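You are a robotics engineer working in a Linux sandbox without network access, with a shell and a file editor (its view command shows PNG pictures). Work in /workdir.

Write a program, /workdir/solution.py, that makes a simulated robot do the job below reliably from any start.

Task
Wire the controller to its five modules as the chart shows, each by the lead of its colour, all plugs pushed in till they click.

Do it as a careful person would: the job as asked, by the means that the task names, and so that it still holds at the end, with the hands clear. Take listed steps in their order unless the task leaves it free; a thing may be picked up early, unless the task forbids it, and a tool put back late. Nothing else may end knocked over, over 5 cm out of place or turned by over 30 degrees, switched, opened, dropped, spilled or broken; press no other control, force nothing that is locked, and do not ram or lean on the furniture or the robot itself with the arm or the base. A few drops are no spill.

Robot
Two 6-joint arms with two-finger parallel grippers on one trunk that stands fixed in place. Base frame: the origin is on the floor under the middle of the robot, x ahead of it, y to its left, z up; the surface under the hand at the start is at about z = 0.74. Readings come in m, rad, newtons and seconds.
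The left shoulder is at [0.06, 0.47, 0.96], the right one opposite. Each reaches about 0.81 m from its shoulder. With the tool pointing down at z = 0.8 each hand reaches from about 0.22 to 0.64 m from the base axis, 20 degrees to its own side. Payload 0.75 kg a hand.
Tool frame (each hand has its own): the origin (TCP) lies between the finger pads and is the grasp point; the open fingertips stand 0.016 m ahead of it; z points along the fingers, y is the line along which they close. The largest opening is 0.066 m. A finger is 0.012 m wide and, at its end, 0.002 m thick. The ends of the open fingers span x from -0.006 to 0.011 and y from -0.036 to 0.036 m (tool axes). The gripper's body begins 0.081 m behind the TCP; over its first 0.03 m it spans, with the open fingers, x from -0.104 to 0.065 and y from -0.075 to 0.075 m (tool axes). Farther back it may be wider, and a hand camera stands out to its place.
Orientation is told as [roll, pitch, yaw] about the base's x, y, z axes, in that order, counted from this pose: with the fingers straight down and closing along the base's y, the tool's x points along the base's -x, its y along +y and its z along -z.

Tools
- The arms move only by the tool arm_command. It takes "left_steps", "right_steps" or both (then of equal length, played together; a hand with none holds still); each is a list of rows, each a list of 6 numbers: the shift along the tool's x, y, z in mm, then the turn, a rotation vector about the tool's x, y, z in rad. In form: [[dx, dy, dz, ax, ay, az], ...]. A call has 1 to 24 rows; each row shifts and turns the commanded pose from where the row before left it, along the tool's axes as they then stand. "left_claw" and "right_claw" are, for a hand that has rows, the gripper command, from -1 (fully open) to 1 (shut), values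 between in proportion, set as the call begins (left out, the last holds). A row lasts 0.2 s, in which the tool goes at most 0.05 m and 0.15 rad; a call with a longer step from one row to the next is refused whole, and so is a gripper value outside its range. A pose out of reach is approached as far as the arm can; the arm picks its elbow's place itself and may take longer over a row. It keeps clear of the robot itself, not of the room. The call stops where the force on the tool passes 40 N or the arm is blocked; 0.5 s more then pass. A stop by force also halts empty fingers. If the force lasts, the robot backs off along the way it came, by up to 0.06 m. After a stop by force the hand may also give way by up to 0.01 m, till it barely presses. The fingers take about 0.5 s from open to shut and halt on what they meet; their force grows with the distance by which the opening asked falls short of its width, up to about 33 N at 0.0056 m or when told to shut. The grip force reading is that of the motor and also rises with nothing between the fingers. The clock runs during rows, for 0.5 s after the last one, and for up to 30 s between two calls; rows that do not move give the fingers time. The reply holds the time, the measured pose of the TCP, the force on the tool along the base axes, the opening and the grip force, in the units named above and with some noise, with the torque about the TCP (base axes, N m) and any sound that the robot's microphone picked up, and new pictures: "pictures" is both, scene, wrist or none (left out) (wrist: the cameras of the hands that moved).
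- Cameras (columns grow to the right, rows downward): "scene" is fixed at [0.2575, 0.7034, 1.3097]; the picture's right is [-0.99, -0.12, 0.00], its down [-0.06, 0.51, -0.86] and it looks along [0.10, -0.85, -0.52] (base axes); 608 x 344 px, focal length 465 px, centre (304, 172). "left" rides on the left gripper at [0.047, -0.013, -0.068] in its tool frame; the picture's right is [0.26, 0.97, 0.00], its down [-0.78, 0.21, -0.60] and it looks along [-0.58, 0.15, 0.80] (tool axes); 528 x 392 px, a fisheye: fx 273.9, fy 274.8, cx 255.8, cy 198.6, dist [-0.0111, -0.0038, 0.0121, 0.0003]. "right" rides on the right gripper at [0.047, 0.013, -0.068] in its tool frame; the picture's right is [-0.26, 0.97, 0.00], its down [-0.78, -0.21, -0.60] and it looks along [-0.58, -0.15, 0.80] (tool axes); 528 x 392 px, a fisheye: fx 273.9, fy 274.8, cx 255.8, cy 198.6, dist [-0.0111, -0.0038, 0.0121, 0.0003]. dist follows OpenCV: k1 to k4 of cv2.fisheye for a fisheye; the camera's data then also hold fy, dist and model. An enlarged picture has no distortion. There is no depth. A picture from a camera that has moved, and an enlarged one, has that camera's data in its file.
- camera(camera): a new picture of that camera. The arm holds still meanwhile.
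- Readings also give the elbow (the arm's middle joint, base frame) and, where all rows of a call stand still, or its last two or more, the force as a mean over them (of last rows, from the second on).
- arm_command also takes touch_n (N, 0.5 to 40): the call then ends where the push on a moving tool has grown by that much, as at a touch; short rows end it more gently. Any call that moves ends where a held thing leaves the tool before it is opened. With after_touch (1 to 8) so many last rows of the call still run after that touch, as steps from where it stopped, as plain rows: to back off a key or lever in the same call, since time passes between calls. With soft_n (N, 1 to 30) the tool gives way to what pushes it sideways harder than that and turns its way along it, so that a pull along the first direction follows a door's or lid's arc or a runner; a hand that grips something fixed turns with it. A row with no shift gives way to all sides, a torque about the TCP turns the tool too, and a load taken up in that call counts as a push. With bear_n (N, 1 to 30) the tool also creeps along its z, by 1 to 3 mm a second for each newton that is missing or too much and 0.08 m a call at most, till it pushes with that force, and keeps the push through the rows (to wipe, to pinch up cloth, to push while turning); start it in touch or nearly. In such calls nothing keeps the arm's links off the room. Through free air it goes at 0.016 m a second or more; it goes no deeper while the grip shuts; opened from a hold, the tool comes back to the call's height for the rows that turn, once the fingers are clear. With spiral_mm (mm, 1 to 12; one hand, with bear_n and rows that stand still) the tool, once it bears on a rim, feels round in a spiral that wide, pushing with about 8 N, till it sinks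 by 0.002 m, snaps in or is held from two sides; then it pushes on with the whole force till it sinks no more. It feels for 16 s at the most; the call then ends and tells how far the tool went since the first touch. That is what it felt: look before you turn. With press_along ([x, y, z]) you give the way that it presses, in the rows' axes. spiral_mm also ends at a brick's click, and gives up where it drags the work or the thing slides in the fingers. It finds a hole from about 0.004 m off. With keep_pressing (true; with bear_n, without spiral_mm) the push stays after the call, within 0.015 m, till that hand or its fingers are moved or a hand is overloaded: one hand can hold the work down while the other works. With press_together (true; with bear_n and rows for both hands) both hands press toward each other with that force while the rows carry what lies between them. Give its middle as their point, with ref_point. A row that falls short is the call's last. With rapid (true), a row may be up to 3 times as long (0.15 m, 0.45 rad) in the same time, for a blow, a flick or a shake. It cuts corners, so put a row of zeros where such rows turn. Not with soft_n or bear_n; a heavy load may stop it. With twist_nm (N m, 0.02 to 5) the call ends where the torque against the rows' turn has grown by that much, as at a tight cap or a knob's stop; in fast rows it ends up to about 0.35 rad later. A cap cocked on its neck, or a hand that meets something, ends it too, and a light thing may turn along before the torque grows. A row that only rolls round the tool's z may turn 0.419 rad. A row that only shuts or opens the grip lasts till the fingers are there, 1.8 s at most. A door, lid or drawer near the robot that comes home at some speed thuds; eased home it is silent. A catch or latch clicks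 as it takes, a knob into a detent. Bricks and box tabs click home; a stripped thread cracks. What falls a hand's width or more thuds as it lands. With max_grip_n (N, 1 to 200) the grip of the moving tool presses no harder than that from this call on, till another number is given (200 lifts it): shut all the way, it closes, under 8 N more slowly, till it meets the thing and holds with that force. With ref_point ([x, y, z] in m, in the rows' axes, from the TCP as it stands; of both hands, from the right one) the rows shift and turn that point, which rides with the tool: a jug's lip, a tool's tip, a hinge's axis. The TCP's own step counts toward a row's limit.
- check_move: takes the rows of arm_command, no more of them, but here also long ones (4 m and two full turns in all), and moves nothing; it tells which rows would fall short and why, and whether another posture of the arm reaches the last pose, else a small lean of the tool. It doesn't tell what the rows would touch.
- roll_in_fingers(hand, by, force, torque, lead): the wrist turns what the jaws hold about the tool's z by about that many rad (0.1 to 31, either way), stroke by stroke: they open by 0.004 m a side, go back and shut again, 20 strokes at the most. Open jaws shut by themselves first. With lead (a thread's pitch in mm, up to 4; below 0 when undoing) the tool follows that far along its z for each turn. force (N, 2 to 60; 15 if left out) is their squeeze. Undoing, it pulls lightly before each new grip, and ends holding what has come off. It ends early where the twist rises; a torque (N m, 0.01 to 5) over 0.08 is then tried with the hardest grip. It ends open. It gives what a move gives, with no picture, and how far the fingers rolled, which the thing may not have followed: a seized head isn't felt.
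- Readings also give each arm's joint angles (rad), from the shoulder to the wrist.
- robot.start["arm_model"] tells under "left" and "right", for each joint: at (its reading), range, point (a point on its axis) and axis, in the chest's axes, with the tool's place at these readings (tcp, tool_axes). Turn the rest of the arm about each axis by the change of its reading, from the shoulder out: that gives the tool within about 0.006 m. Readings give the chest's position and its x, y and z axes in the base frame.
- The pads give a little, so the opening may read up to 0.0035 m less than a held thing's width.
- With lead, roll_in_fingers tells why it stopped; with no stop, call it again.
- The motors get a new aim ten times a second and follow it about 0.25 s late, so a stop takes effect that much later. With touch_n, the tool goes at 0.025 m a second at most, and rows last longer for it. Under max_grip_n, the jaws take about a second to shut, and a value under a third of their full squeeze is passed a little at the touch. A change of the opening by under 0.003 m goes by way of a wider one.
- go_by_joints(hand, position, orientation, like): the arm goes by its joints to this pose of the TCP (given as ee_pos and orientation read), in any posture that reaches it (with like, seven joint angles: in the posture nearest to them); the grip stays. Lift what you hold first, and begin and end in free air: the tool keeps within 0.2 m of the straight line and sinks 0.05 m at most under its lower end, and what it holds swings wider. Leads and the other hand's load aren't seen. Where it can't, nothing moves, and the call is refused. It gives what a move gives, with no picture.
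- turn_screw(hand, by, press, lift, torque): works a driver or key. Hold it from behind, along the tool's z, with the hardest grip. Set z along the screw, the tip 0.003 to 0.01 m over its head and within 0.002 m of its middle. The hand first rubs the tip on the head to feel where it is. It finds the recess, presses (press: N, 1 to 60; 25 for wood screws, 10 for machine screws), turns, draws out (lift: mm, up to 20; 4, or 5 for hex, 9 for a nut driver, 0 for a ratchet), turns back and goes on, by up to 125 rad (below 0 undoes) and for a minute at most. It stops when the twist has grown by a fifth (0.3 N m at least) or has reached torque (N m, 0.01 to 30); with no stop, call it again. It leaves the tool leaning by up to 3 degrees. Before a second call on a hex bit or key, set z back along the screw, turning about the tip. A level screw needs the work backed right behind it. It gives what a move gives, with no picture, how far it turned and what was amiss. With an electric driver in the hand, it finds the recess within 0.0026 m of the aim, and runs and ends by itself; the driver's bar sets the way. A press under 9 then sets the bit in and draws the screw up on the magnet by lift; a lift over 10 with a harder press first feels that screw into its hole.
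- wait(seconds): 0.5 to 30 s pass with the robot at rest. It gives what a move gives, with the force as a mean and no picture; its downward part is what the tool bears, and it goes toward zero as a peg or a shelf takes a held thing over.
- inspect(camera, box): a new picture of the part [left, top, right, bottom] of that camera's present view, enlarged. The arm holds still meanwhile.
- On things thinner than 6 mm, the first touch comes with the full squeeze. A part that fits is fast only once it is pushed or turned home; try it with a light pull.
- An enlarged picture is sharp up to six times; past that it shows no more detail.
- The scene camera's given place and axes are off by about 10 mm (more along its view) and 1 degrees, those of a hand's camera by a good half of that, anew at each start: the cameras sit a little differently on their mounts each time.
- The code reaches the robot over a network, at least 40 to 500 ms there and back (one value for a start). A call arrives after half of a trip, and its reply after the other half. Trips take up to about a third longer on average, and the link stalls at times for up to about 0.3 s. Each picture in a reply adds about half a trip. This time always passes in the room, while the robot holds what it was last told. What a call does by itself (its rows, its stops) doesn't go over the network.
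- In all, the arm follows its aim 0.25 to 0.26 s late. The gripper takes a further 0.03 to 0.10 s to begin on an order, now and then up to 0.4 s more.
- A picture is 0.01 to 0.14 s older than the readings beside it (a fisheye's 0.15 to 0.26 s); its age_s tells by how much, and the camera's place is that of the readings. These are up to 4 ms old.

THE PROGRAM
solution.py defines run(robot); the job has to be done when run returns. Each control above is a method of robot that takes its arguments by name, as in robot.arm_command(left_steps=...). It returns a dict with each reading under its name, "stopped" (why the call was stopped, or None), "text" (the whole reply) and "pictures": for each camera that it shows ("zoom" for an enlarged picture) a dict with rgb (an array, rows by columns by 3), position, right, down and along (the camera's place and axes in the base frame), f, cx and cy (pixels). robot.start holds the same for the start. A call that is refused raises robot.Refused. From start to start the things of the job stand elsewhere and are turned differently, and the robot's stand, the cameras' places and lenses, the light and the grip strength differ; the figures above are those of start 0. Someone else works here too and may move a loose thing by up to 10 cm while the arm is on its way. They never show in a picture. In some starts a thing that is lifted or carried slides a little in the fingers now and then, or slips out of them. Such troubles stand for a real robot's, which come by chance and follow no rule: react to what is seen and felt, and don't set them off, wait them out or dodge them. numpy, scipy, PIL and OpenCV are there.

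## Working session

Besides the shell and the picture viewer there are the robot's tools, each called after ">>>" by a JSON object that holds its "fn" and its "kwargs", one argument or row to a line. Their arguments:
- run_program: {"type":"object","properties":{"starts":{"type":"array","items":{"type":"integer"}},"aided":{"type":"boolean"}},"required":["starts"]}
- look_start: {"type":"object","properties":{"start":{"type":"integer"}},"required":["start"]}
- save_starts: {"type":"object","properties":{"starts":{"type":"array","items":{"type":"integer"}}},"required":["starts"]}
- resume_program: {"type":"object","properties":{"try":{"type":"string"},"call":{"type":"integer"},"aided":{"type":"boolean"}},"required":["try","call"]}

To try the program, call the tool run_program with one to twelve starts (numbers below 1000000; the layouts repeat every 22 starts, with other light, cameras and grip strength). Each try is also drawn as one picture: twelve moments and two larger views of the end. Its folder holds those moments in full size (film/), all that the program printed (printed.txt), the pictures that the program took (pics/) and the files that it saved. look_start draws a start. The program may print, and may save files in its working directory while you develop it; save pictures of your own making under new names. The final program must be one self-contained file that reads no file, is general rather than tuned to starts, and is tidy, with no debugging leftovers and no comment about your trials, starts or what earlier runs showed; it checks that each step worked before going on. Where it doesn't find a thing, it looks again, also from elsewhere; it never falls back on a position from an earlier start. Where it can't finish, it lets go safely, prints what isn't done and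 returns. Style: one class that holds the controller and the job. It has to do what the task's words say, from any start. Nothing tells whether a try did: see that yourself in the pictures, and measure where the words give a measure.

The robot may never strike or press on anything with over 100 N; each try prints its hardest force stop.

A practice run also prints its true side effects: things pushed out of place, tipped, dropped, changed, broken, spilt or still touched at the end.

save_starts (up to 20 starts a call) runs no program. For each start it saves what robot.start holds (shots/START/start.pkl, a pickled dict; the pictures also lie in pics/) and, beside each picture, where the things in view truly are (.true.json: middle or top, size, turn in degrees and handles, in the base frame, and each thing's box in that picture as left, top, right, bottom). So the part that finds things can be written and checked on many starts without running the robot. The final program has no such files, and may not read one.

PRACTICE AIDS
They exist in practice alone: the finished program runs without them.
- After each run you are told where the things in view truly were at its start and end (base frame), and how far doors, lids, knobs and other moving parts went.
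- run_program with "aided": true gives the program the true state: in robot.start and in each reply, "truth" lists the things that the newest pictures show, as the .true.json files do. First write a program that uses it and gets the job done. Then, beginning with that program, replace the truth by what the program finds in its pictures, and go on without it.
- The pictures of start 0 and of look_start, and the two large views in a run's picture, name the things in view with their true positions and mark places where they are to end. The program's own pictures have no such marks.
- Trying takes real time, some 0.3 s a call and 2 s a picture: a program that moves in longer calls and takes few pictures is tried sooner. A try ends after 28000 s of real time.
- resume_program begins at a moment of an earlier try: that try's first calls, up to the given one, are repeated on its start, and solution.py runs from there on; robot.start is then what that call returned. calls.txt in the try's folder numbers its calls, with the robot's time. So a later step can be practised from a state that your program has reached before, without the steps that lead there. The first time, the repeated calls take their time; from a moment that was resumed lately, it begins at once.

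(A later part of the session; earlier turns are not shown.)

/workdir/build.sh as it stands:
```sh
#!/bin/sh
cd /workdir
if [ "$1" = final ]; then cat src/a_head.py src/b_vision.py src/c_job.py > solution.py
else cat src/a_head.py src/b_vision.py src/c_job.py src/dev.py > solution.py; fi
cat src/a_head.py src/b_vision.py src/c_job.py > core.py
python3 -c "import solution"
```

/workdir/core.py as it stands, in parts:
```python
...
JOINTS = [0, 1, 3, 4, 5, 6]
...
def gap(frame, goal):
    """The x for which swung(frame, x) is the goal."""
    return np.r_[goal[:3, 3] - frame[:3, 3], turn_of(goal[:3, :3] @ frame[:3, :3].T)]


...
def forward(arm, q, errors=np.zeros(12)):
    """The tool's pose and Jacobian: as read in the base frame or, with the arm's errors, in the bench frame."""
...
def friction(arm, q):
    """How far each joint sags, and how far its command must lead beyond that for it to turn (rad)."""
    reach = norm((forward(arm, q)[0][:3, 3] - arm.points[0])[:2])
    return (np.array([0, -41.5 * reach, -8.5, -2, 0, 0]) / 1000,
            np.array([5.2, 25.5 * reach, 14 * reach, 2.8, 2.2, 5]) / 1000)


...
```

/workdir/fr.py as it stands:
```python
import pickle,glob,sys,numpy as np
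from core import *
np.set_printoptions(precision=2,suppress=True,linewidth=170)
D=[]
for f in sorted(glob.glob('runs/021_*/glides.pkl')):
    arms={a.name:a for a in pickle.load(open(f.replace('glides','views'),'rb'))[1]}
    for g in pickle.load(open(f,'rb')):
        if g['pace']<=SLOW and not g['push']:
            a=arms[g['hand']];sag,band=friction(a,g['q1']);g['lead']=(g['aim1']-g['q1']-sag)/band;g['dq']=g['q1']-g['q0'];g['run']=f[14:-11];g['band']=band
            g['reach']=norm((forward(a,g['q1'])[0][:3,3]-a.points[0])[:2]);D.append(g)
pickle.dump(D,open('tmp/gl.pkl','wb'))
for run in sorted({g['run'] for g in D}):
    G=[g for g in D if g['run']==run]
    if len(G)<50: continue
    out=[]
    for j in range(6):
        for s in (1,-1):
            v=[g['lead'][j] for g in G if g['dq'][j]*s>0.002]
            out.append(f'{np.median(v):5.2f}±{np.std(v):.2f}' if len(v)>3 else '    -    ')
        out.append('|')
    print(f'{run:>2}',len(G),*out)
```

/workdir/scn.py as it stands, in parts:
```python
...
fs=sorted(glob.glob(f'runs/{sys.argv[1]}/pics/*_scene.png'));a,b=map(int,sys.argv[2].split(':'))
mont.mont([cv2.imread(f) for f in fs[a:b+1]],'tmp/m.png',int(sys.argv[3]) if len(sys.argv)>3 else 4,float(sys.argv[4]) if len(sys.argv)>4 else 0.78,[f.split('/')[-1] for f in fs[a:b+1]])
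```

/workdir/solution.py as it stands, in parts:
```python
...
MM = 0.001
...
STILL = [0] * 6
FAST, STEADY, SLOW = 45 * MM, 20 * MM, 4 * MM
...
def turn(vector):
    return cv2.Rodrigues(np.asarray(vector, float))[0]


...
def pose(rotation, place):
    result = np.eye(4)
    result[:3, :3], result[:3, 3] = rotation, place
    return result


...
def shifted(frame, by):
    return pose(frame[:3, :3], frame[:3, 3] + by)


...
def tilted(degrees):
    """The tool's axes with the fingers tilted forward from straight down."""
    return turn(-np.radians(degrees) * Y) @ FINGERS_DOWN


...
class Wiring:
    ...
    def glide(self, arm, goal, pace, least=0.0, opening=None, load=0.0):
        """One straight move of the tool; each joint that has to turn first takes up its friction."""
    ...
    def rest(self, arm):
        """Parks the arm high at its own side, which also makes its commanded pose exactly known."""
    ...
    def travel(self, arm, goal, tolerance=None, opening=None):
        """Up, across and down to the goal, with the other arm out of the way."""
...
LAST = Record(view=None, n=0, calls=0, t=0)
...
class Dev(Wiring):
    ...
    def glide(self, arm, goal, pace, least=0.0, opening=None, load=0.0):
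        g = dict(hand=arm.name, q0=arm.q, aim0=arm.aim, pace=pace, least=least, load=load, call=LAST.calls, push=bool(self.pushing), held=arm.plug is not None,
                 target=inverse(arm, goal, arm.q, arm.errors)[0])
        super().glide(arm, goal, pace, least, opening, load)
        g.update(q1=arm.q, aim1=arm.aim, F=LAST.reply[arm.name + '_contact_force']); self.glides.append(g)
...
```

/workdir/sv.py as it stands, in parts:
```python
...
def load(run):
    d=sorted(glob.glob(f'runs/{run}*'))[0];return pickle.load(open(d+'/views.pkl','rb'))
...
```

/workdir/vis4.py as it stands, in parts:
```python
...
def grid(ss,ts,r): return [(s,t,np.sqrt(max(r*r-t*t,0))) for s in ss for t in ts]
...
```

```bash
cd /workdir; python3 ps4.py 021 | cut -c1-200; grep -n -A40 "TRIAL" runs/021_start1/log.txt | sed -n 45,110p | cut -c1-170
```

```text
('roll', '0') 16 first 14 ok 15 moveoff 13
('roll', '12') 34 first 25 ok 32 moveoff 32
('roll', '24') 27 first 15 ok 20 moveoff 34
('run', '1') 14 first 11 ok 13 moveoff 13
('run', '12') 16 first 13 ok 15 moveoff 8
('run', '13') 20 first 17 ok 20 moveoff 13
('run', '2') 6 first 5 ok 5 moveoff 2
('run', '7') 12 first 4 ok 9 moveoff 27
('run', '8') 9 first 4 ok 5 moveoff 16
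('tilt', '20') 30 first 22 ok 27 moveoff 31
('tilt', '28') 47 first 32 ok 40 moveoff 48
('yaw', '0.5') 41 first 27 ok 35 moveoff 46
('yaw', '0.9') 36 first 27 ok 32 moveoff 33
Counter({' the plug does not sit in the fingers as ': 13, ' a cable has caught on the plug': 5, ' stopped in row 8 (left hand): the held t': 2, '': 2, ' stopped in row 7 (right hand): the held ': 1, '
1 34 LAMP 28 24 0.9  the plug did not click 6 0,2,-1 1,2,-2 1,2,-0 2,-0,4
1 49 VALVE 28 24 0.5 OK 5 3,2,-1 3,1,-1 3,1,-1 3,-0,-1
1 118 LAMP 28 24 0.9 OK 2 1,2,1 2,2,-1 2,1,-0 3,-0,2
12 23 OUT1 20 24 0.9 OK stopped in row 10 (right hand): the arm  2 1,1,-1 2,2,-1 2,2,-1 2,2,-1
12 99 IN2 28 24 0.5 OK 4 3,1,-0 3,1,-0 4,1,-1 5,0,-1
12 123 OUT1 28 12 0.5  the socket is not in sight 0 
13 16 OUT2 28 12 0.9 OK 2 3,-2,-0 4,-0,-2 5,-1,-1 6,-0,-1
13 40 OUT2 20 12 0.9 OK stopped in row 5 (left hand): the arm wa 1 -1,-2,-2 -1,-3,-2 1,-1,1 2,-1,1
13 118 OUT1 28 24 0.5 OK 2 -1,-2,-3 -1,-2,-2 1,-1,1 2,-1,3
13 125 OUT2 20 12 0.5 OK 2 -0,-2,-1 2,-1,0 2,-1,0 2,-1,0
2 27 OUT2 20 12 0.5  a cable has caught on the plug 0 
7 17 OUT2 28 12 0.9 OK 4 1,1,0 3,1,0 3,1,-0 4,1,-0
7 29 OUT3 20 0 0.5 OK 3 -1,2,-1 -1,2,-1 1,1,-2 2,1,-1
7 46 OUT3 28 12 0.5 OK 3 3,0,1 4,2,-1 5,1,-1 5,1,-1
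7 55 OUT2 28 0 0.5  the socket is not in sight 0 
7 73 OUT2 20 24 0.9  a pose is out of reach 0 
7 93 OUT3 20 12 0.9 OK 3 1,1,-0 2,1,-1 2,1,-1 3,1,-1
7 103 OUT2 20 12 0.5 OK 4 0,1,0 2,1,0 3,1,-1 3,1,-1
7 116 OUT3 28 24 0.5  something holds the plug back 3 -0,2,-1 -0,2,-1 -0,1,-1 -0,1,0
8 20 OUT1 20 24 0.5  stopped in row 5 (left hand): the force  5 1,-1,0 1,-2,-2 2,-2,-2 3,-2,-1
8 72 OUT1 28 12 0.5 OK 4 1,-2,-0 2,-2,-0 3,-2,-0 4,-2,-0
8 89 IN1 28 24 0.9  a cable has caught on the plug 0 
8 130 IN1 28 24 0.9  a cable has caught on the plug 0 
8 139 OUT1 28 24 0.5  the socket is not in sight 0 
47-[129 246s v29] HEARD snap
48-[129 246s v29]    push [10.5  0.6 -0.6] [0.3 0.  0.1] F [-19.4, -5.1, 3.7]
49-[130 248s v29]    push [10.5  0.8 -0.8] [ 0.3  0.1 -0. ] F [-1.3, 0.1, 0.1]
50:[132 252s v29] TRIAL VALVE 20 12 0.5
51-[139 263s v30]    closed 0.0133
52-[140 265s v30] HEARD pop
53-[142 267s v31]   INSERT VALVE 12
54-[145 272s v32]    sight 174 0.96 [0.3 0.2 0.3]
55-[146 272s v33]    line tip [-19.9   1.6  -1.2] corr [ 0.2 -0.3 -0.3] hole 12 33 held [-2.6  0.3 15.2] 23 25
56-[149 276s v34]    line tip [-4.4 -0.5  0.3] corr [ 0.5 -0.   0.3] hole 8 28 held [-2.6  0.4 15.1] 23 24
57-[150 280s v34]    push [0.7 0.6 1.5] [-0.1 -0.2 -0. ] F [-8.3, -8.7, 3.9]
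58-[151 282s v34]    push [ 2.6  1.6 -0.1] [-0.2 -0.   0.3] F [-11.8, -9.0, 4.2]
59-[152 284s v34]    push [ 4.5  1.7 -0.3] [ 0.2 -0.   0.3] F [-8.7, -1.7, 5.3]
60-[153 286s v34]    push [ 4.7  1.6 -0.5] [0.1 0.  0.5] F [-15.5, -5.6, 2.7]
61-[154 288s v34]    push [ 5.1  1.4 -0.6] [ 0.1 -0.1  0.6] F [-10.3, 6.3, -3.9]
62-[155 291s v34] HEARD snap
63-[155 291s v34]    push [8.5 0.8 0.6] [ 0.8 -0.5  0.3] F [-12.7, 6.6, -6.0]
64-[156 293s v34]    push [8.7 1.2 0.9] [ 1.  -0.7  0.3] F [3.9, 5.0, -3.0]
65:[158 296s v34] TRIAL LAMP 28 24 0.9
66-[168 312s v35]    closed 0.0133
67-[169 315s v35] HEARD pop
68-[171 316s v36]   INSERT LAMP 24
69-[174 321s v37]    sight 172 0.98 [-0.3 -0.3 -1.9]
70-[175 321s v38]    line tip [-21.8   2.3   1. ] corr [-0.1 -0.4 -0.5] NOHOLE held [-0.   0.6 15.3] 40 19
71-[177 324s v39]    line tip [-15.5   7.9  -9.3] corr [-0.1 -0.4 -0.4] hole 12 42 held [-0.8  0.6 14.7] 52 19
72-[181 331s v39]    move off [ 1.2 -0.8  0.5] tries 4
73-[182 331s v40]    line tip [-5.6  0.3 -0. ] corr [-0.2 -0.4 -0.4] NOHOLE held [-0.5  0.6 14.5] 51 20
74-[183 335s v40]    push [ 0.2  1.8 -1.3] [ 0.1 -0.   0.2] F [-4.7, -5.1, 1.4]
75-[184 337s v40]    push [ 0.9  1.6 -1.6] [-0.4  0.5  0.3] F [-3.2, 1.3, -6.1]
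76-[185 339s v40]    push [ 1.   1.7 -0.4] [-0.1  0.1  0.5] F [0.4, 9.7, -9.2]
77-[186 341s v40]    push [ 1.7 -0.4  4.1] [-0.1 -0.3  0.1] F [-2.7, 7.8, -8.8]
78-[187 343s v40]    push [ 2.  -0.4  4.4] [-0.2 -0.2  0.1] F [2.4, 1.8, -3.0]
79-[191 348s v41]    line tip [-5.4  1.1 -3.9] corr [-0.2 -0.4 -0.4] NOHOLE held [ 2.7  0.6 15.5] 51 22
80-[195 355s v41]    move off [ 0.8 -0.2  0.5] tries 4
81-[196 355s v42]    line tip [-5.3 -0.  -0.8] corr [-0.2 -0.4 -0.4] NOHOLE held [ 3.   0.6 15.1] 51 23
82-[197 358s v42]    push [-3.5  5.4 -3.2] [-0.   0.6  0.7] F [-8.4, -6.6, 5.2]
83-[198 359s v42]    push [-3.8  5.2 -3.9] [-0.2  0.8  0.8] F [-0.2, -0.3, -2.1]
84-[202 364s v43]    line tip [-4.1  0.8  1.6] corr [-0.2 -0.4 -0.3] NOHOLE held [ 3.1  0.7 15. ] 51 22
85-[203 367s v43]    push [-0.8  1.7 -1.1] [-0.   0.5  0.2] F [-10.7, -8.1, 4.6]
86-[204 370s v43]    push [-0.9  1.6 -1. ] [-0.1  0.2  0.6] F [2.1, 7.8, -7.1]
87-[205 372s v43]    push [-0.5  0.8  0.4] [-0.3  0.   0.4] F [-5.1, 3.9, -6.8]
88-[206 374s v43]    push [0.1 0.1 2.5] [ 0.1 -0.1  0.1] F [-4.3, 7.2, -7.8]
89-[207 375s v43]    push [-0.  -0.   2.7] [-0.1 -0.2  0.2] F [4.0, 2.8, -4.0]
90-[212 383s v43]    move off [ 1.9 -1.2  0.1] tries 4
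91-[213 383s v44]    line tip [-6.3  2.  -3.3] corr [-0.2 -0.4 -0.4] NOHOLE held [ 3.9  0.6 15.1] 55 19
92-[217 390s v44]    move off [ 0.2 -0.9  0.4] tries 4
93-[218 390s v45]    line tip [-5.1  0.6 -1.8] corr [-0.2 -0.4 -0.4] NOHOLE held [ 4.4  0.4 14.4] 55 22
94-[219 393s v45]    push [-4.7  4.7 -3. ] [-0.1  0.6  0.8] F [-11.4, -8.2, 3.2]
95-[220 394s v45]    push [-5.1  4.6 -3.7] [-0.1  0.7  0.5] F [0.6, -0.3, -2.0]
96-[224 400s v46]    line tip [-3.6  1.6  1.3] corr [-0.2 -0.4 -0.3] NOHOLE held [ 3.7  0.6 14.6] 54 23
97-[229 406s v47]    line tip [-3.   1.5  0.9] corr [-0.2 -0.4 -0.3] NOHOLE held [ 3.3  0.6 15. ] 53 24
98-[230 409s v47]    push [-0.8  1.4 -1.3] [-0.3  0.3  0.1] F [-10.1, -8.3, 3.8]
99-[231 411s v47]    push [-0.8  1.5 -1.4] [-0.1  0.3  0.4] F [0.1, 6.4, -7.4]
100-[232 413s v47]    push [-0.9  0.4 -0.7] [-0.2  0.1  0.2] F [-1.0, 6.7, -8.5]
101-[233 416s v47]    push [ 0.1 -0.7  2.1] [-0.6 -0.1  0.1] F [-6.4, 2.5, -8.7]
102-[234 417s v47]    push [ 0.3 -0.6  2.3] [-0.8 -0.1  0.1] F [3.2, 2.2, -3.4]
103-[239 425s v47]    move off [ 1.3 -1.2 -1.8] tries 4
104-[240 425s v48]    line tip [-5.9 -0.4  1.3] corr [-0.2 -0.4 -0.4] NOHOLE held [ 4.   0.5 14.7] 54 23
105-[243 429s v49]    line tip [-4.9 -1.6  0.7] corr [-0.2 -0.4 -0.4] NOHOLE held [ 4.3  0.5 14.3] 54 23
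--
114:[259 465s v49] TRIAL VALVE 28 24 0.5
115-[261 467s v50]    learn right False 47 1.0 [0.4 0.5 2.6] [ 0.2  0.4 -0.1]
116-[268 483s v53] SURVEY b(-58,-198,7 yaw 24)0.93 b(-32,-245,7 yaw 24)0.91 g(-80,113,7 yaw -18)1.03 g(-96,61,7 yaw -18)1.03 r(-51,5,7 yaw -22)0.96 r(-74,-45,7 yaw -27)0.
117-[268 483s v53]   pick right 28
118-[272 491s v54]    approach (-126,-245,7 yaw -42) 13 41
119-[276 499s v54]    move off [-0.  -1.1 -1.8] tries 4
```

```bash
cd /workdir; python3 fr.py; cat > fr2.py <<'E'
import pickle,numpy as np
from core import *
import matplotlib; matplotlib.use('Agg'); import matplotlib.pyplot as plt
D=pickle.load(open('tmp/gl.pkl','rb'))
runs=['7','8','1','13']
fig,ax=plt.subplots(len(runs),6,figsize=(20,3.2*len(runs)))
for r,run in enumerate(runs):
    G=[g for g in D if g['run']==run]
    for j in range(6):
        ax[r,j].scatter([np.clip(g['dq'][j]*1000,-25,25) for g in G],[g['lead'][j] for g in G],c=[g['call'] for g in G],s=7,cmap='jet');ax[r,j].set_ylim(-4,4);ax[r,j].grid();ax[r,j].set_title(f'{run} j{j}')
plt.tight_layout();plt.savefig('tmp/m.png',dpi=80)
E
python3 fr2.py
```

```text
 1 213  0.92±0.43 -1.26±0.43 |  1.07±0.20 -0.76±0.32 |  0.62±0.79 -1.01±0.69 |  0.10±3.53  0.42±2.97 |  0.90±1.95  0.11±2.56 | -0.46±1.72 -0.03±2.23 |
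12 179  0.79±1.00 -1.26±0.45 |  1.00±0.26 -0.93±0.21 |  0.79±0.53 -0.69±0.59 |  0.70±2.86 -0.13±2.99 | -1.91±2.56 -1.44±2.43 |  0.32±1.94 -0.09±1.61 |
13 206  1.18±0.28 -0.97±0.33 |  1.02±0.27 -0.78±0.16 |  0.81±0.91 -0.99±0.68 | -0.38±4.09 -0.81±2.91 | -1.13±2.36 -1.89±2.84 |  0.80±2.23  0.26±2.41 |
 2 54  0.51±0.15 -0.97±0.36 |  0.97±0.17 -0.84±0.12 |  0.57±0.59 -0.71±0.45 |  0.13±2.12 -0.51±1.48 | -1.85±2.20 -0.43±1.84 |  0.14±1.35 -0.04±1.30 |
 7 246  0.75±0.34 -1.72±0.38 |  0.88±0.22 -0.98±0.21 |  1.03±0.88 -0.83±0.90 |  0.36±2.90 -0.14±2.67 | -0.49±2.89 -1.11±2.69 | -0.23±1.78 -0.62±1.67 |
 8 201  0.73±3.32 -1.02±4.57 |  1.01±0.43 -0.89±0.47 |  0.60±3.01 -0.82±4.82 |  0.85±6.76  0.11±9.15 | -0.25±3.90 -0.26±3.99 | -0.10±3.04 -0.18±2.73 |Traceback (most recent call last):
  File "/workdir/fr2.py", line 3, in <module>
    import matplotlib; matplotlib.use('Agg'); import matplotlib.pyplot as plt
    ^^^^^^^^^^^^^^^^^
ModuleNotFoundError: No module named 'matplotlib'
```

```bash
cd /workdir; cat > sc.py <<'E'
import numpy as np,cv2
def panel(x,y,c=None,xl=None,yl=None,title='',w=260,h=200):
    x,y=np.asarray(x,float),np.asarray(y,float)
    xl=xl or (x.min(),x.max()+1e-9);yl=yl or (y.min(),y.max()+1e-9)
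    im=np.full((h,w,3),255,np.uint8)
    P=lambda a,b:(int(5+(np.clip(a,*xl)-xl[0])/(xl[1]-xl[0])*(w-10)),int(h-5-(np.clip(b,*yl)-yl[0])/(yl[1]-yl[0])*(h-10)))
    for b in (-1,0,1):
        if yl[0]<b<yl[1]: cv2.line(im,P(xl[0],b),P(xl[1],b),(200,200,200))
    if xl[0]<0<xl[1]: cv2.line(im,P(0,yl[0]),P(0,yl[1]),(200,200,200))
    c=np.zeros(len(x)) if c is None else np.asarray(c,float);c=((c-c.min())/(np.ptp(c)+1e-9)*255).astype(np.uint8)
    col=cv2.applyColorMap(c[:,None],cv2.COLORMAP_JET)[:,0]
    for a,b,k in zip(x,y,col): cv2.circle(im,P(a,b),2,[int(v) for v in k],-1)
    cv2.putText(im,title+' x%.3g..%.3g y%.3g..%.3g'%(*xl,*yl),(3,12),0,0.36,(0,0,0));cv2.rectangle(im,(0,0),(w-1,h-1),(0,0,0))
    return im
def save(rows): cv2.imwrite('tmp/m.png',np.vstack([np.hstack(r) for r in rows]))
E
cat > fr2.py <<'E'
import pickle,numpy as np
from sc import *
D=pickle.load(open('tmp/gl.pkl','rb'))
rows=[]
for run in ['7','8','1','13']:
    G=[g for g in D if g['run']==run]
    rows.append([panel([g['dq'][j]*1000 for g in G],[g['lead'][j] for g in G],[g['call'] for g in G],(-25,25),(-3,3) if j<3 else (-8,8),f'{run} j{j}') for j in range(6)])
save(rows)
E
python3 fr2.py
```

```text
(no output)
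```

View /workdir/tmp/m.png

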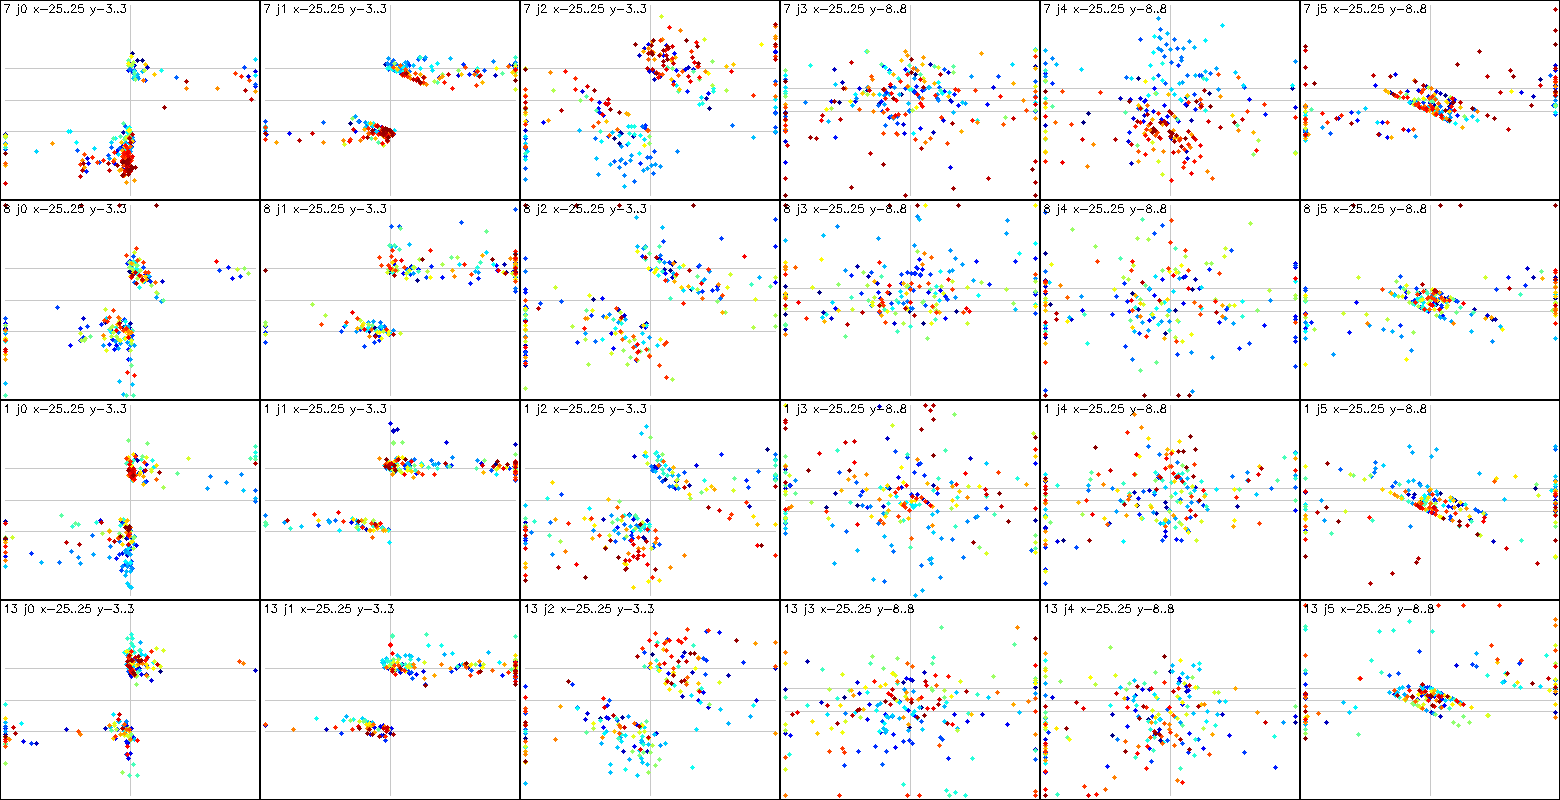

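```bash
cd /workdir; cat > fr3.py <<'E'
import pickle,glob,numpy as np
from core import *
np.set_printoptions(precision=2,suppress=True,linewidth=170)
d=[];e=[]
for f in glob.glob('runs/021_start[17]/views.pkl'):
    V,arms=pickle.load(open(f,'rb'));arms={a.name:a for a in arms}
    for a,b in zip(V,V[1:]):
        if b.call==a.call+1 and a.hand==b.hand: d.append(b.q-a.q);e.append(gap(forward(arms[a.hand],a.q)[0],forward(arms[a.hand],b.q)[0]))
d=np.array(d)*1000;print(len(d),d.std(0)/1.41,(np.array(e)*1000).std(0)/1.41)
E
python3 fr3.py; head -c 1500 runs/021_start7/calls.txt; ls runs/021_start7; cat e2.py | head -60
```

```text
26 [0. 0. 0. 0. 0. 0.] [0. 0. 0. 0. 0. 0.]
1 1.5 s go_by_joints
2 2.9 s go_by_joints
3 5.3 s arm_command
4 5.4 s inspect
5 7.1 s arm_command
6 7.1 s inspect
7 9.4 s arm_command
8 9.5 s camera
9 12.3 s go_by_joints
10 14.7 s arm_command
11 14.8 s inspect
12 16.4 s arm_command
13 16.5 s inspect
14 18.6 s arm_command
15 18.7 s camera
16 22.1 s arm_command
17 22.1 s camera
18 25.2 s arm_command
19 25.3 s camera
20 28.1 s go_by_joints
21 30.7 s arm_command
22 30.8 s camera
23 34.5 s arm_command
24 34.6 s camera
25 38.2 s go_by_joints
26 41.4 s arm_command
27 42.6 s arm_command
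28 42.8 s inspect
29 45.6 s arm_command
30 46.7 s arm_command
31 47.9 s arm_command
32 48.0 s inspect
33 49.9 s arm_command
34 51.6 s arm_command
35 53.4 s arm_command
36 55.1 s arm_command
37 55.2 s inspect
38 57.9 s arm_command
39 60.1 s arm_command
40 62.3 s arm_command
41 64.5 s arm_command
42 66.5 s arm_command
43 68.3 s arm_command
44 70.2 s arm_command
45 71.8 s arm_command
46 73.6 s arm_command
47 75.4 s arm_command
48 77.4 s arm_command
49 79.6 s arm_command
50 81.1 s arm_command
51 81.1 s camera
52 81.3 s inspect
53 83.7 s arm_command
54 84.8 s arm_command
55 86.0 s arm_command
56 87.4 s arm_command
57 87.5 s inspect
58 89.1 s arm_command
59 89.1 s inspect
60 91.6 s arm_command
61 93.5 s arm_command
62 95.3 s arm_command
63 97.2 s arm_command
64 98.7 s arm_command
65 100.0 s arm_command
66 101.8 s arm_command
67 103.5 s arm_command
68 104.7 s arm_command
69 107.1 s arm_command
70 108.5 s arm_command
71 109.7 s arm_command
72 109.8 s inspectcalls.txt
film
film.png
glides.pkl
log.txt
pics
printed.txt
solution.py
views.pkl
from vis2 import *
def run(robot):
    log=open('log.txt','w')
    def say(*x): print(*x,file=log,flush=True)
    def rep(tag,r):
        t=r['text'].split('\n')
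        say(tag,r['left_ee_pos'],r['left_orientation'],r['left_contact_force'],r.get('left_mean force'),r['left_opening'],[l for l in t if 'heard' in l or 'went' in l],r['stopped'])
    say(list(robot.start.keys()))
    fw=toolR(20,0).T@[1,0,0]
    rep('start',robot.start)
    r=robot.arm_command(left_steps=[[0]*6]*8,bear_n=25,press_along=fw.tolist());rep('25',r);say(list(r.keys()))
    for i in range(16):
        r=robot.arm_command(left_steps=[[*(-fw*2),0,0,0],[0]*6,[0]*6]);rep('pull',r)
    robot.inspect(camera='left',box=[150,50,390,290])
```

```bash
cd /workdir; cat > e5.py <<'E'

# ---- experiment: raw readings
class Exp(Dev):
    raw = []
    def command(self, arm, rows, opening=None):
        super().command(arm, rows, opening)
        r = LAST.reply
        self.raw.append(dict(tag=self.tag, hand=arm.name, aim=arm.aim, q=arm.q, **{k.split('_', 1)[1]: v for k, v in r.items() if k.startswith(arm.name + '_')}))
    def work(self):
        rng = np.random.default_rng(1); self.tag = 'prep'
        for arm in self.arms: self.rest(arm)
        for arm in self.arms:
            for n, (place, roll) in enumerate((([0.47, 0.03, 0.87], -0.2), ([0.47, 0.2, 0.87], 0))):
                goal = pose(turn(roll * arm.side * X) @ tilted(22), arm.errors[9:] + np.array(place) * [1, arm.side, 1])
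                self.tag = 'go'; self.travel(arm, goal)
                self.tag = f'still{n}'
                for _ in range(8): self.command(arm, [STILL] * 3)
                self.tag = f'fine{n}'
                for k in range(30):
                    g = shifted(goal, rng.normal(0, 1, 3) * [4, 2, 2] * MM)
                    for _ in range(2): self.glide(arm, g, SLOW, 0.3 * MM)
        print(LAST.reply['text'])
        pickle.dump(self.raw, open('raw.pkl', 'wb'))
Dev = Exp
E
sh build.sh; cat e5.py >> solution.py
```

```text
(no output)
```

>>> {"fn": "run_program", "kwargs": {
  "starts": [7,8]
}}

```text
start 7: the program ran to its end; ended at 361 s after 279 calls; force stops 0; side effects: none; picture: runs/022_start7/film.png
truly, at the start (base frame, m): green lead middle [0.358, 0.079, 0.743]; green plug middle [0.455, 0.142, 0.747], turned -71.0 degrees; green plug middle [0.473, 0.091, 0.747], turned -71.0 degrees; white lead middle [0.353, -0.097, 0.743]; white plug middle [0.466, -0.071, 0.747], turned -88.0 degrees; white plug middle [0.463, -0.119, 0.747], turned -97.0 degrees; black lead middle [0.345, -0.156, 0.744]; black plug middle [0.455, -0.189, 0.747], turned -114.0 degrees; black plug middle [0.43, -0.231, 0.747], turned -120.0 degrees; yellow lead middle [0.296, 0.163, 0.743]; yellow plug middle [0.369, 0.252, 0.747], turned -53.0 degrees; yellow plug middle [0.401, 0.208, 0.747], turned -53.0 degrees; red lead middle [0.328, -0.008, 0.743]; red plug middle [0.441, 0.017, 0.747], turned -91.0 degrees; red plug middle [0.439, -0.037, 0.747], turned -91.0 degrees; top cover middle [0.433, -0.355, 0.747], turned -90.0 degrees
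truly, at the end (base frame, m): green lead middle [0.358, 0.079, 0.743]; green plug middle [0.455, 0.142, 0.747], turned -71.0 degrees; green plug middle [0.473, 0.091, 0.747], turned -71.0 degrees; white lead middle [0.353, -0.097, 0.743]; white plug middle [0.466, -0.071, 0.747], turned -88.0 degrees; white plug middle [0.463, -0.119, 0.747], turned -97.0 degrees; black lead middle [0.345, -0.156, 0.744]; black plug middle [0.455, -0.189, 0.747], turned -114.0 degrees; black plug middle [0.43, -0.231, 0.747], turned -120.0 degrees; yellow lead middle [0.296, 0.163, 0.743]; yellow plug middle [0.369, 0.252, 0.747], turned -53.0 degrees; yellow plug middle [0.401, 0.208, 0.747], turned -53.0 degrees; red lead middle [0.328, -0.008, 0.743]; red plug middle [0.441, 0.017, 0.747], turned -91.0 degrees; red plug middle [0.439, -0.037, 0.747], turned -91.0 degrees; top cover middle [0.433, -0.355, 0.747], turned -90.0 degrees
time_s: 361.0
left_ee_pos: [0.299, 0.3805, 1.046]
left_orientation: [0.007, 0.017, 0.0]
left_contact_force: [-0.4, -0.1, -0.8]
left_torque: [-0.02, 0.04, 0.04]
left_opening: 0.0659
left_gripper_force: 0.0
left_joint angles: [0.358, -0.328, 0.0, 1.958, 0.0, 1.532, 0.356]
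left_elbow: [0.022, 0.4839, 1.2629]
right_ee_pos: [0.4659, -0.1987, 0.871]
right_orientation: [0.0, -0.384, 0.0]
right_contact_force: [-3.3, -3.0, -0.2]
right_torque: [-0.02, 0.05, 0.04]
right_opening: 0.0659
right_gripper_force: 0.0
right_joint angles: [0.686, 0.401, 0.0, 1.717, -0.356, 0.75, 0.913]
right_elbow: [0.1929, -0.3612, 1.213]
right joints allow a turn about the tool's z of: [2.094, -3.84]
chest position: [0.0001, -0.0001, 0.96]
chest axes: [[1.0, 0.0, 0.0], [0.0, 1.0, 0.0], [0.0, 0.0, 1.0]]
seated 0 {'snap': 0, 'pop': 0} setbacks 0 230s

start 8: the program ran to its end; ended at 388 s after 279 calls; force stops 0; side effects: none; picture: runs/022_start8/film.png
truly, at the start (base frame, m): green lead middle [0.278, 0.063, 0.743]; green plug middle [0.391, 0.084, 0.747], turned -93.0 degrees; green plug middle [0.388, 0.03, 0.747], turned -93.0 degrees; white lead middle [0.317, -0.172, 0.743]; white plug middle [0.425, -0.132, 0.747], turned -84.0 degrees; white plug middle [0.431, -0.186, 0.747], turned -84.0 degrees; black lead middle [0.306, -0.27, 0.743]; black plug middle [0.421, -0.266, 0.747], turned -102.0 degrees; black plug middle [0.41, -0.319, 0.747], turned -102.0 degrees; yellow lead middle [0.287, 0.229, 0.743]; yellow plug middle [0.402, 0.222, 0.747], turned -107.0 degrees; yellow plug middle [0.386, 0.17, 0.747], turned -107.0 degrees; red lead middle [0.364, -0.05, 0.743]; red plug middle [0.47, -0.005, 0.747], turned -81.0 degrees; red plug middle [0.478, -0.058, 0.747], turned -81.0 degrees; top cover middle [0.433, -0.405, 0.747], turned -90.0 degrees
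truly, at the end (base frame, m): green lead middle [0.278, 0.063, 0.743]; green plug middle [0.391, 0.084, 0.747], turned -93.0 degrees; green plug middle [0.388, 0.03, 0.747], turned -93.0 degrees; white lead middle [0.317, -0.172, 0.743]; white plug middle [0.425, -0.132, 0.747], turned -84.0 degrees; white plug middle [0.431, -0.186, 0.747], turned -84.0 degrees; black lead middle [0.306, -0.27, 0.743]; black plug middle [0.421, -0.266, 0.747], turned -102.0 degrees; black plug middle [0.41, -0.319, 0.747], turned -102.0 degrees; yellow lead middle [0.287, 0.229, 0.743]; yellow plug middle [0.402, 0.222, 0.747], turned -107.0 degrees; yellow plug middle [0.386, 0.17, 0.747], turned -107.0 degrees; red lead middle [0.364, -0.05, 0.743]; red plug middle [0.47, -0.005, 0.747], turned -81.0 degrees; red plug middle [0.478, -0.058, 0.747], turned -81.0 degrees; top cover middle [0.433, -0.405, 0.747], turned -90.0 degrees
time_s: 387.7
left_ee_pos: [0.2988, 0.3809, 1.0455]
left_orientation: [0.011, 0.015, 0.0]
left_contact_force: [-0.3, 0.2, -0.1]
left_torque: [-0.01, 0.02, -0.03]
left_opening: 0.066
left_gripper_force: 0.1
left_joint angles: [0.36, -0.33, 0.0, 1.96, -0.003, 1.531, 0.36]
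left_elbow: [0.022, 0.484, 1.2629]
right_ee_pos: [0.4643, -0.1998, 0.8683]
right_orientation: [0.0, -0.382, -0.002]
right_contact_force: [-3.7, -2.8, 0.0]
right_torque: [0.0, -0.01, -0.02]
right_opening: 0.066
right_gripper_force: 0.1
right_joint angles: [0.688, 0.401, 0.0, 1.728, -0.358, 0.744, 0.92]
right_elbow: [0.1931, -0.3608, 1.2131]
right joints allow a turn about the tool's z of: [2.094, -3.84]
chest position: [-0.0003, 0.0, 0.96]
chest axes: [[1.0, 0.0, 0.0], [0.0, 1.0, 0.0], [0.0, 0.0, 1.0]]
seated 0 {'snap': 0, 'pop': 0} setbacks 0 248s
```

```bash
cd /workdir; cat > fr4.py <<'E'
import pickle,glob,numpy as np
from core import *
from sc import *
np.set_printoptions(precision=2,suppress=True,linewidth=170)
rows=[]
for f in glob.glob('runs/022_*/raw.pkl'):
    R=pickle.load(open(f,'rb'));arms={a.name:a for a in pickle.load(open(f.replace('raw','views'),'rb'))[1]}
    for h in ('left','right'):
        for tag in ('still0','still1'):
            S=[r for r in R if r['hand']==h and r['tag']==tag][2:]
            print(h,tag,*[np.std([r[k] for r in S],0)*1000 for k in ('ee_pos','orientation','joint angles','q')],np.std([r['contact_force'] for r in S],0),np.std([r['torque'] for r in S],0))
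        S=[r for r in R if r['hand']==h and r['tag']=='fine0']
        d=np.array([r['q']-np.array(r['joint angles'])[JOINTS] for r in S]);print('  q-joint',d.mean(0)*1000,d.std(0)*1000)
        a=arms[h];L=[];T=[];DQ=[]
        for p,r in zip(S,S[1:]):
            sag,band=friction(a,r['q']);L.append((r['aim']-r['q']-sag)/band);DQ.append(r['q']-p['q'])
            T.append(forward(a,r['q'])[1].T@np.r_[r['contact_force'],r['torque']])
        L,T,DQ=map(np.array,(L,T,DQ))
        rows.append([panel(DQ[:,j]*1000,L[:,j],None,(-25,25),(-3,3),f'{h} j{j}',h=150) for j in range(6)])
        if h=='left':rows.append([panel(L[:,j],T[:,j],None,(-3,3),None,f'tau j{j}',h=150) for j in range(6)])
save(rows)
E
python3 fr4.py
```

```text
left still0 [0.05 0.32 0.05] [0. 0. 0.] [0.   1.   0.   1.   0.   0.   0.94] [0.33 1.01 1.84 0.04 0.89 0.16] [0.49 0.97 0.27] [0.01 0.02 0.02]
left still1 [0.13 0.22 0.13] [0.   0.37 0.  ] [0.   0.94 0.   1.   0.   0.75 0.75] [0.21 0.94 1.18 0.51 0.52 0.46] [0.38 0.85 0.25] [0.01 0.02 0.02]
  q-joint [-0.36  0.59 -1.15  0.07  0.33 -0.56] [0.79 0.66 0.98 1.27 0.92 1.36]
right still0 [0.07 0.3  0.05] [0. 0. 0.] [0.75 0.75 0.   1.37 0.   0.   0.  ] [0.27 1.05 1.81 0.03 0.79 0.11] [0.46 0.63 0.26] [0.02 0.02 0.02]
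right still1 [0.07 0.15 0.15] [0.   0.94 0.  ] [0.   1.37 0.   1.   0.   0.   0.  ] [0.16 0.87 1.15 1.24 0.85 1.09] [0.53 0.4  0.44] [0.02 0.02 0.01]
  q-joint [-0.36  0.75 -1.62  0.28  0.98 -0.61] [0.63 0.72 1.05 0.93 1.1  1.22]
left still0 [0.04 0.2  0.07] [0.94 0.   0.  ] [0.   0.   0.   0.94 0.   0.   0.  ] [0.11 0.37 0.69 0.57 1.16 0.32] [0.28 0.56 0.25] [0.01 0.01 0.02]
left still1 [0.11 0.24 0.1 ] [0. 0. 0.] [0.   1.   0.   0.37 0.   0.   0.  ] [0.58 0.23 0.39 0.1  0.47 0.54] [0.53 0.39 0.55] [0.02 0.02 0.02]
  q-joint [ 0.05 -0.76  1.   -0.35 -0.28  0.49] [0.6  0.7  1.37 1.2  1.23 1.18]
right still0 [0.05 0.24 0.1 ] [0.47 0.   0.47] [0.   0.75 0.   1.   0.94 0.   1.  ] [0.18 0.51 0.86 0.52 0.62 0.72] [0.74 0.87 0.56] [0.01 0.02 0.02]
right still1 [0.2  0.11 0.08] [0. 0. 0.] [0.94 1.   0.   0.37 0.   0.   0.  ] [0.15 0.7  0.94 0.15 0.24 0.3 ] [0.48 0.6  0.46] [0.02 0.02 0.03]
  q-joint [ 0.15  0.08 -0.25 -0.25  0.25  0.2 ] [0.69 0.82 1.23 1.09 1.25 1.33]
```

View /workdir/tmp/m.png

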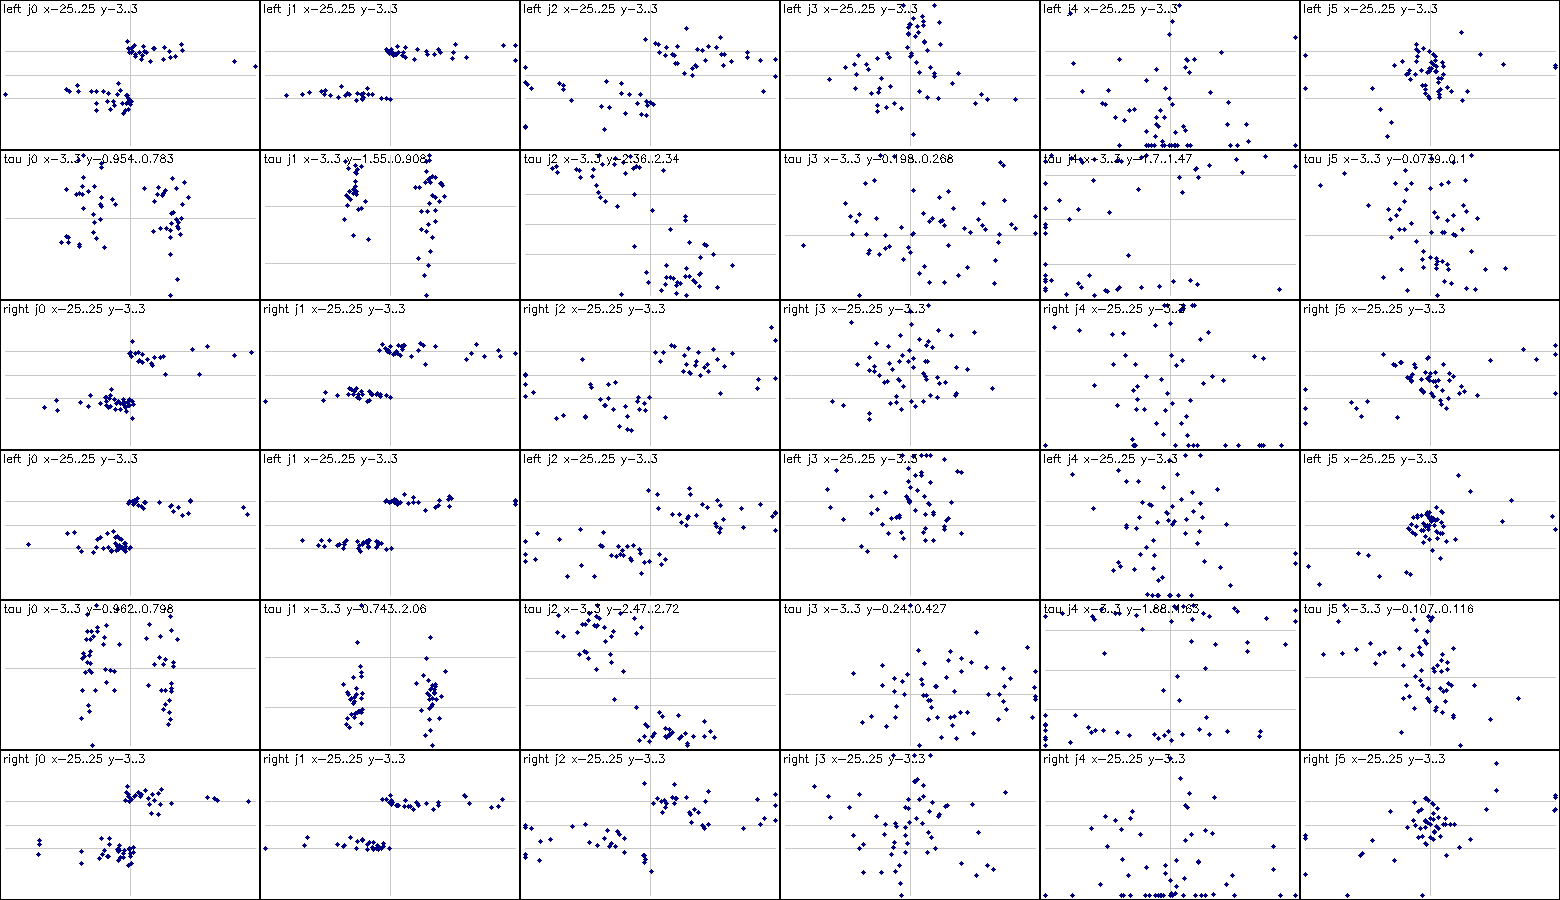

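```bash
cd /workdir; cat > fr5.py <<'E'
import pickle,glob,numpy as np
from core import *
np.set_printoptions(precision=1,suppress=True,linewidth=190)
f='runs/022_start7/raw.pkl'
R=pickle.load(open(f,'rb'));arms={a.name:a for a in pickle.load(open(f.replace('raw','views'),'rb'))[1]}
a=arms['left'];S=[r for r in R if r['hand']=='left' and r['tag']=='fine0']
print(friction(a,S[0]['q'])[1]*1000)
for p,r in list(zip(S,S[1:]))[:36]:
    sag,band=friction(a,r['q'])
    print('daim',(r['aim']-p['aim'])*1000,'dq',(r['q']-p['q'])*1000,'lead',(r['aim']-r['q']-sag)*1000)
E
python3 fr5.py
```

```text
[ 5.2 15.3  8.4  2.8  2.2  5. ]
daim [ 0.  -0.1  0.  -0.8 -5.3  0. ] dq [ -3.2  -2.3   6.4   3.2 -15.4  -0.4] lead [ -1.4 -11.2   0.9  -0.4   1.5   2.8]
daim [ 18.9 -15.7  28.7 -11.3  -9.1   0. ] dq [ 12.1 -13.1  22.1  -8.5  -2.3   2.3] lead [  5.4 -13.9   7.5  -3.2  -5.2   0.5]
daim [ 0.7 -0.   0.   0.4 -1.3  0. ] dq [ 1.8 -1.6  1.7 -1.2 -1.6 -1.6] lead [  4.4 -12.3   5.7  -1.6  -5.    2.1]
daim [-13.8  36.4 -31.2   7.8  11.3   0. ] dq [ -3.7  11.8 -22.4   3.7  12.1   1.2] lead [-5.7 12.4 -3.1  2.6 -5.7  0.9]
daim [ -1.  -27.5  15.1   0.   -5.3   0. ] dq [-0.8  0.3 -0.3 -0.1 -0.   0.3] lead [ -6.  -15.4  12.3   2.7 -10.9   0.7]
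daim [ -3.8  37.9 -35.7   3.8  14.4   0. ] dq [ -6.5   9.7 -18.1  -0.2   6.9   2.6] lead [-3.2 12.9 -5.3  6.7 -3.5 -1.9]
daim [ 10.6 -27.6  15.2   1.5  -5.3 -12.6] dq [ 1.6 -2.3  5.9  2.3 -6.  -4. ] lead [  5.9 -12.5   4.    6.   -2.8 -10.5]
daim [  7.7  -5.8  18.3 -12.2 -10.1   5.5] dq [ 9.7 -4.2 13.5 -7.6 -2.4 -1.3] lead [  3.9 -14.2   8.7   1.4 -10.5  -3.7]
daim [-10.6  -0.1   1.2   5.1  -0.5   0. ] dq [-1.3 -4.2  7.5  4.  -4.4 -3.7] lead [ -5.4 -10.1   2.4   2.5  -6.6   0. ]
daim [ -9.1  38.4 -37.8   6.   13.8   0. ] dq [-12.6  11.7 -23.    7.7   6.5   1.4] lead [ -1.9  16.7 -12.4   0.8   0.7  -1.3]
daim [10.1  2.9 -4.8 -5.1  0.   0. ] dq [ 3.2  4.6 -9.5 -7.7 -0.4 -0.3] lead [ 5.  15.1 -7.8  3.4  1.1 -1. ]
daim [  9.2 -42.4  40.1  -0.6 -10.    0. ] dq [ 11.7 -14.2  27.9   1.   -8.8  -1.4] lead [  2.5 -13.3   4.5   1.8  -0.1   0.4]
daim [ -9.7  -0.  -15.1   0.    3.9  15. ] dq [-2.5 -2.7 -3.4  2.7  3.4  8.1] lead [ -4.8 -10.6  -7.2  -1.    0.5   7.3]
daim [-6.8 -6.5 20.1  0.  -3.9 -2.3] dq [-6.7 -6.5 13.4 -4.8 -5.5  2.4] lead [ -4.9 -10.7  -0.5   3.9   2.1   2.6]
daim [  0.   27.5 -15.1   4.8   4.1   0. ] dq [  0.1   7.2 -13.9   2.4  10.2  -0.2] lead [-5.   9.7 -1.8  6.3 -4.   2.8]
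daim [ 31.7 -28.8  26.  -18.8  -9.9  23.6] dq [ 22.7  -6.1  18.3 -13.2  -9.9  24.5] lead [  3.9 -13.1   5.9   0.7  -3.9   1.8]
daim [ -9.4  27.4 -15.    5.    1.7   0. ] dq [-0.2 -0.1  3.2  1.5 -6.3  0.3] lead [ -5.3  14.4 -12.3   4.2   4.1   1.6]
daim [-19.3   8.7 -22.6  12.4  10.1 -34.8] dq [-20.2   2.9 -16.5  10.3   6.  -24.4] lead [ -4.3  20.3 -18.4   6.3   8.2  -8.9]
daim [ 9.9  5.8 -0.2  0.  -0.   3.9] dq [ 0.4  9.9 -7.7  2.9  6.1  2.2] lead [  5.2  16.2 -10.9   3.5   2.1  -7.2]
daim [-20.9  29.3 -56.4   9.3  20.2 -27.7] dq [ -9.8  32.4 -61.2   4.2  25.8 -22.1] lead [ -5.9  13.5  -6.1   8.6  -3.6 -12.8]
daim [ -1.2 -30.4  18.7   0.7  -5.4   7.8] dq [-3.  -5.3  9.2 10.4 -8.7 -4. ] lead [ -4.1 -11.6   3.4  -1.   -0.3  -1. ]
daim [ -2.7 -13.3  17.7  -5.7  -3.6   0. ] dq [-2.  -9.3  8.  -2.9  4.4 -1.3] lead [ -4.8 -15.7  13.1  -3.8  -8.3   0.3]
daim [ 0.  -1.8  5.1  1.  -1.3  0. ] dq [-0.8 -2.7 10.6 -3.6 -2.5  2.2] lead [ -4.  -14.9   7.6   0.8  -7.1  -1.9]
daim [ 29.8  -9.2  17.2 -12.9  -7.6  28.8] dq [ 23.5 -13.8  26.9 -16.4 -19.4  27.9] lead [  2.3 -10.5  -2.1   4.3   4.7  -0.9]
daim [ -9.4  28.7 -15.2   6.7   6.6   0. ] dq [-2.6  3.8 -9.9  8.3 11.2 -2.5] lead [-4.5 14.5 -7.5  2.7  0.1  1.6]
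daim [-4.7  6.2 -4.4  0.  -7.5  0. ] dq [-4.2  9.  -9.2 -0.7  1.7 -0.7] lead [-5.  11.8 -2.6  3.4 -9.1  2.3]
daim [  0.  -28.3  15.2  -0.6  -1.3   0. ] dq [-1.7 -0.6  1.6 -0.2  0.   2.6] lead [ -3.3 -16.   11.    3.  -10.4  -0.4]
daim [ 9.7 -6.9  8.1 -0.2  0.1  0. ] dq [ 1.  -5.8  8.2 -0.2 -3.5 -2.4] lead [  5.4 -17.1  10.9   3.   -6.9   2.1]
daim [ 0.8 -1.2 -2.5 -0.2 -0.   0. ] dq [ 1.1 -5.4  4.6  4.7 -4.7  0.7] lead [  5.1 -12.9   3.8  -1.9  -2.1   1.3]
daim [-13.5  28.1   7.5  -3.4  -4.8 -16.4] dq [-2.8 -0.7 14.  -4.2 -6.6 -4.8] lead [ -5.6  15.7  -2.7  -1.1  -0.3 -10.3]
daim [ -0.9   2.  -15.2   0.    4.1   5.3] dq [-1.5  0.9 -6.6 -2.   5.5  0.4] lead [ -5.   16.9 -11.2   0.9  -1.8  -5.4]
daim [ -4.5 -31.8  -5.4   8.2   0.  -13.4] dq [ -3.7  -4.4  -3.7   4.   -3.6 -12.3] lead [ -5.8 -10.5 -12.9   5.1   1.9  -6.6]
daim [-0.8 27.6 -1.4  1.7  2.8  1.6] dq [-4.6  1.5 -6.3  7.   2.3 -3.4] lead [-2.  15.6 -7.9 -0.2  2.4 -1.6]
daim [ 19.2 -37.6  44.8 -13.7 -16.2  23.3] dq [ 12.1 -12.2  32.9 -16.  -10.3  16.4] lead [  5.1 -10.    3.9   2.1  -3.5   5.3]
daim [  0.   27.4 -15.    5.   -1.3  -0.3] dq [ 0.7  1.3 -2.2  1.2 -3.4  1.3] lead [ 4.5 16.2 -8.9  6.  -1.5  3.7]
daim [-14.9  25.1 -53.4  10.   32.6 -24.1] dq [ -5.2  25.1 -51.7   9.6  33.8 -14.3] lead [ -5.2  16.3 -10.6   6.4  -2.7  -6.1]
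```

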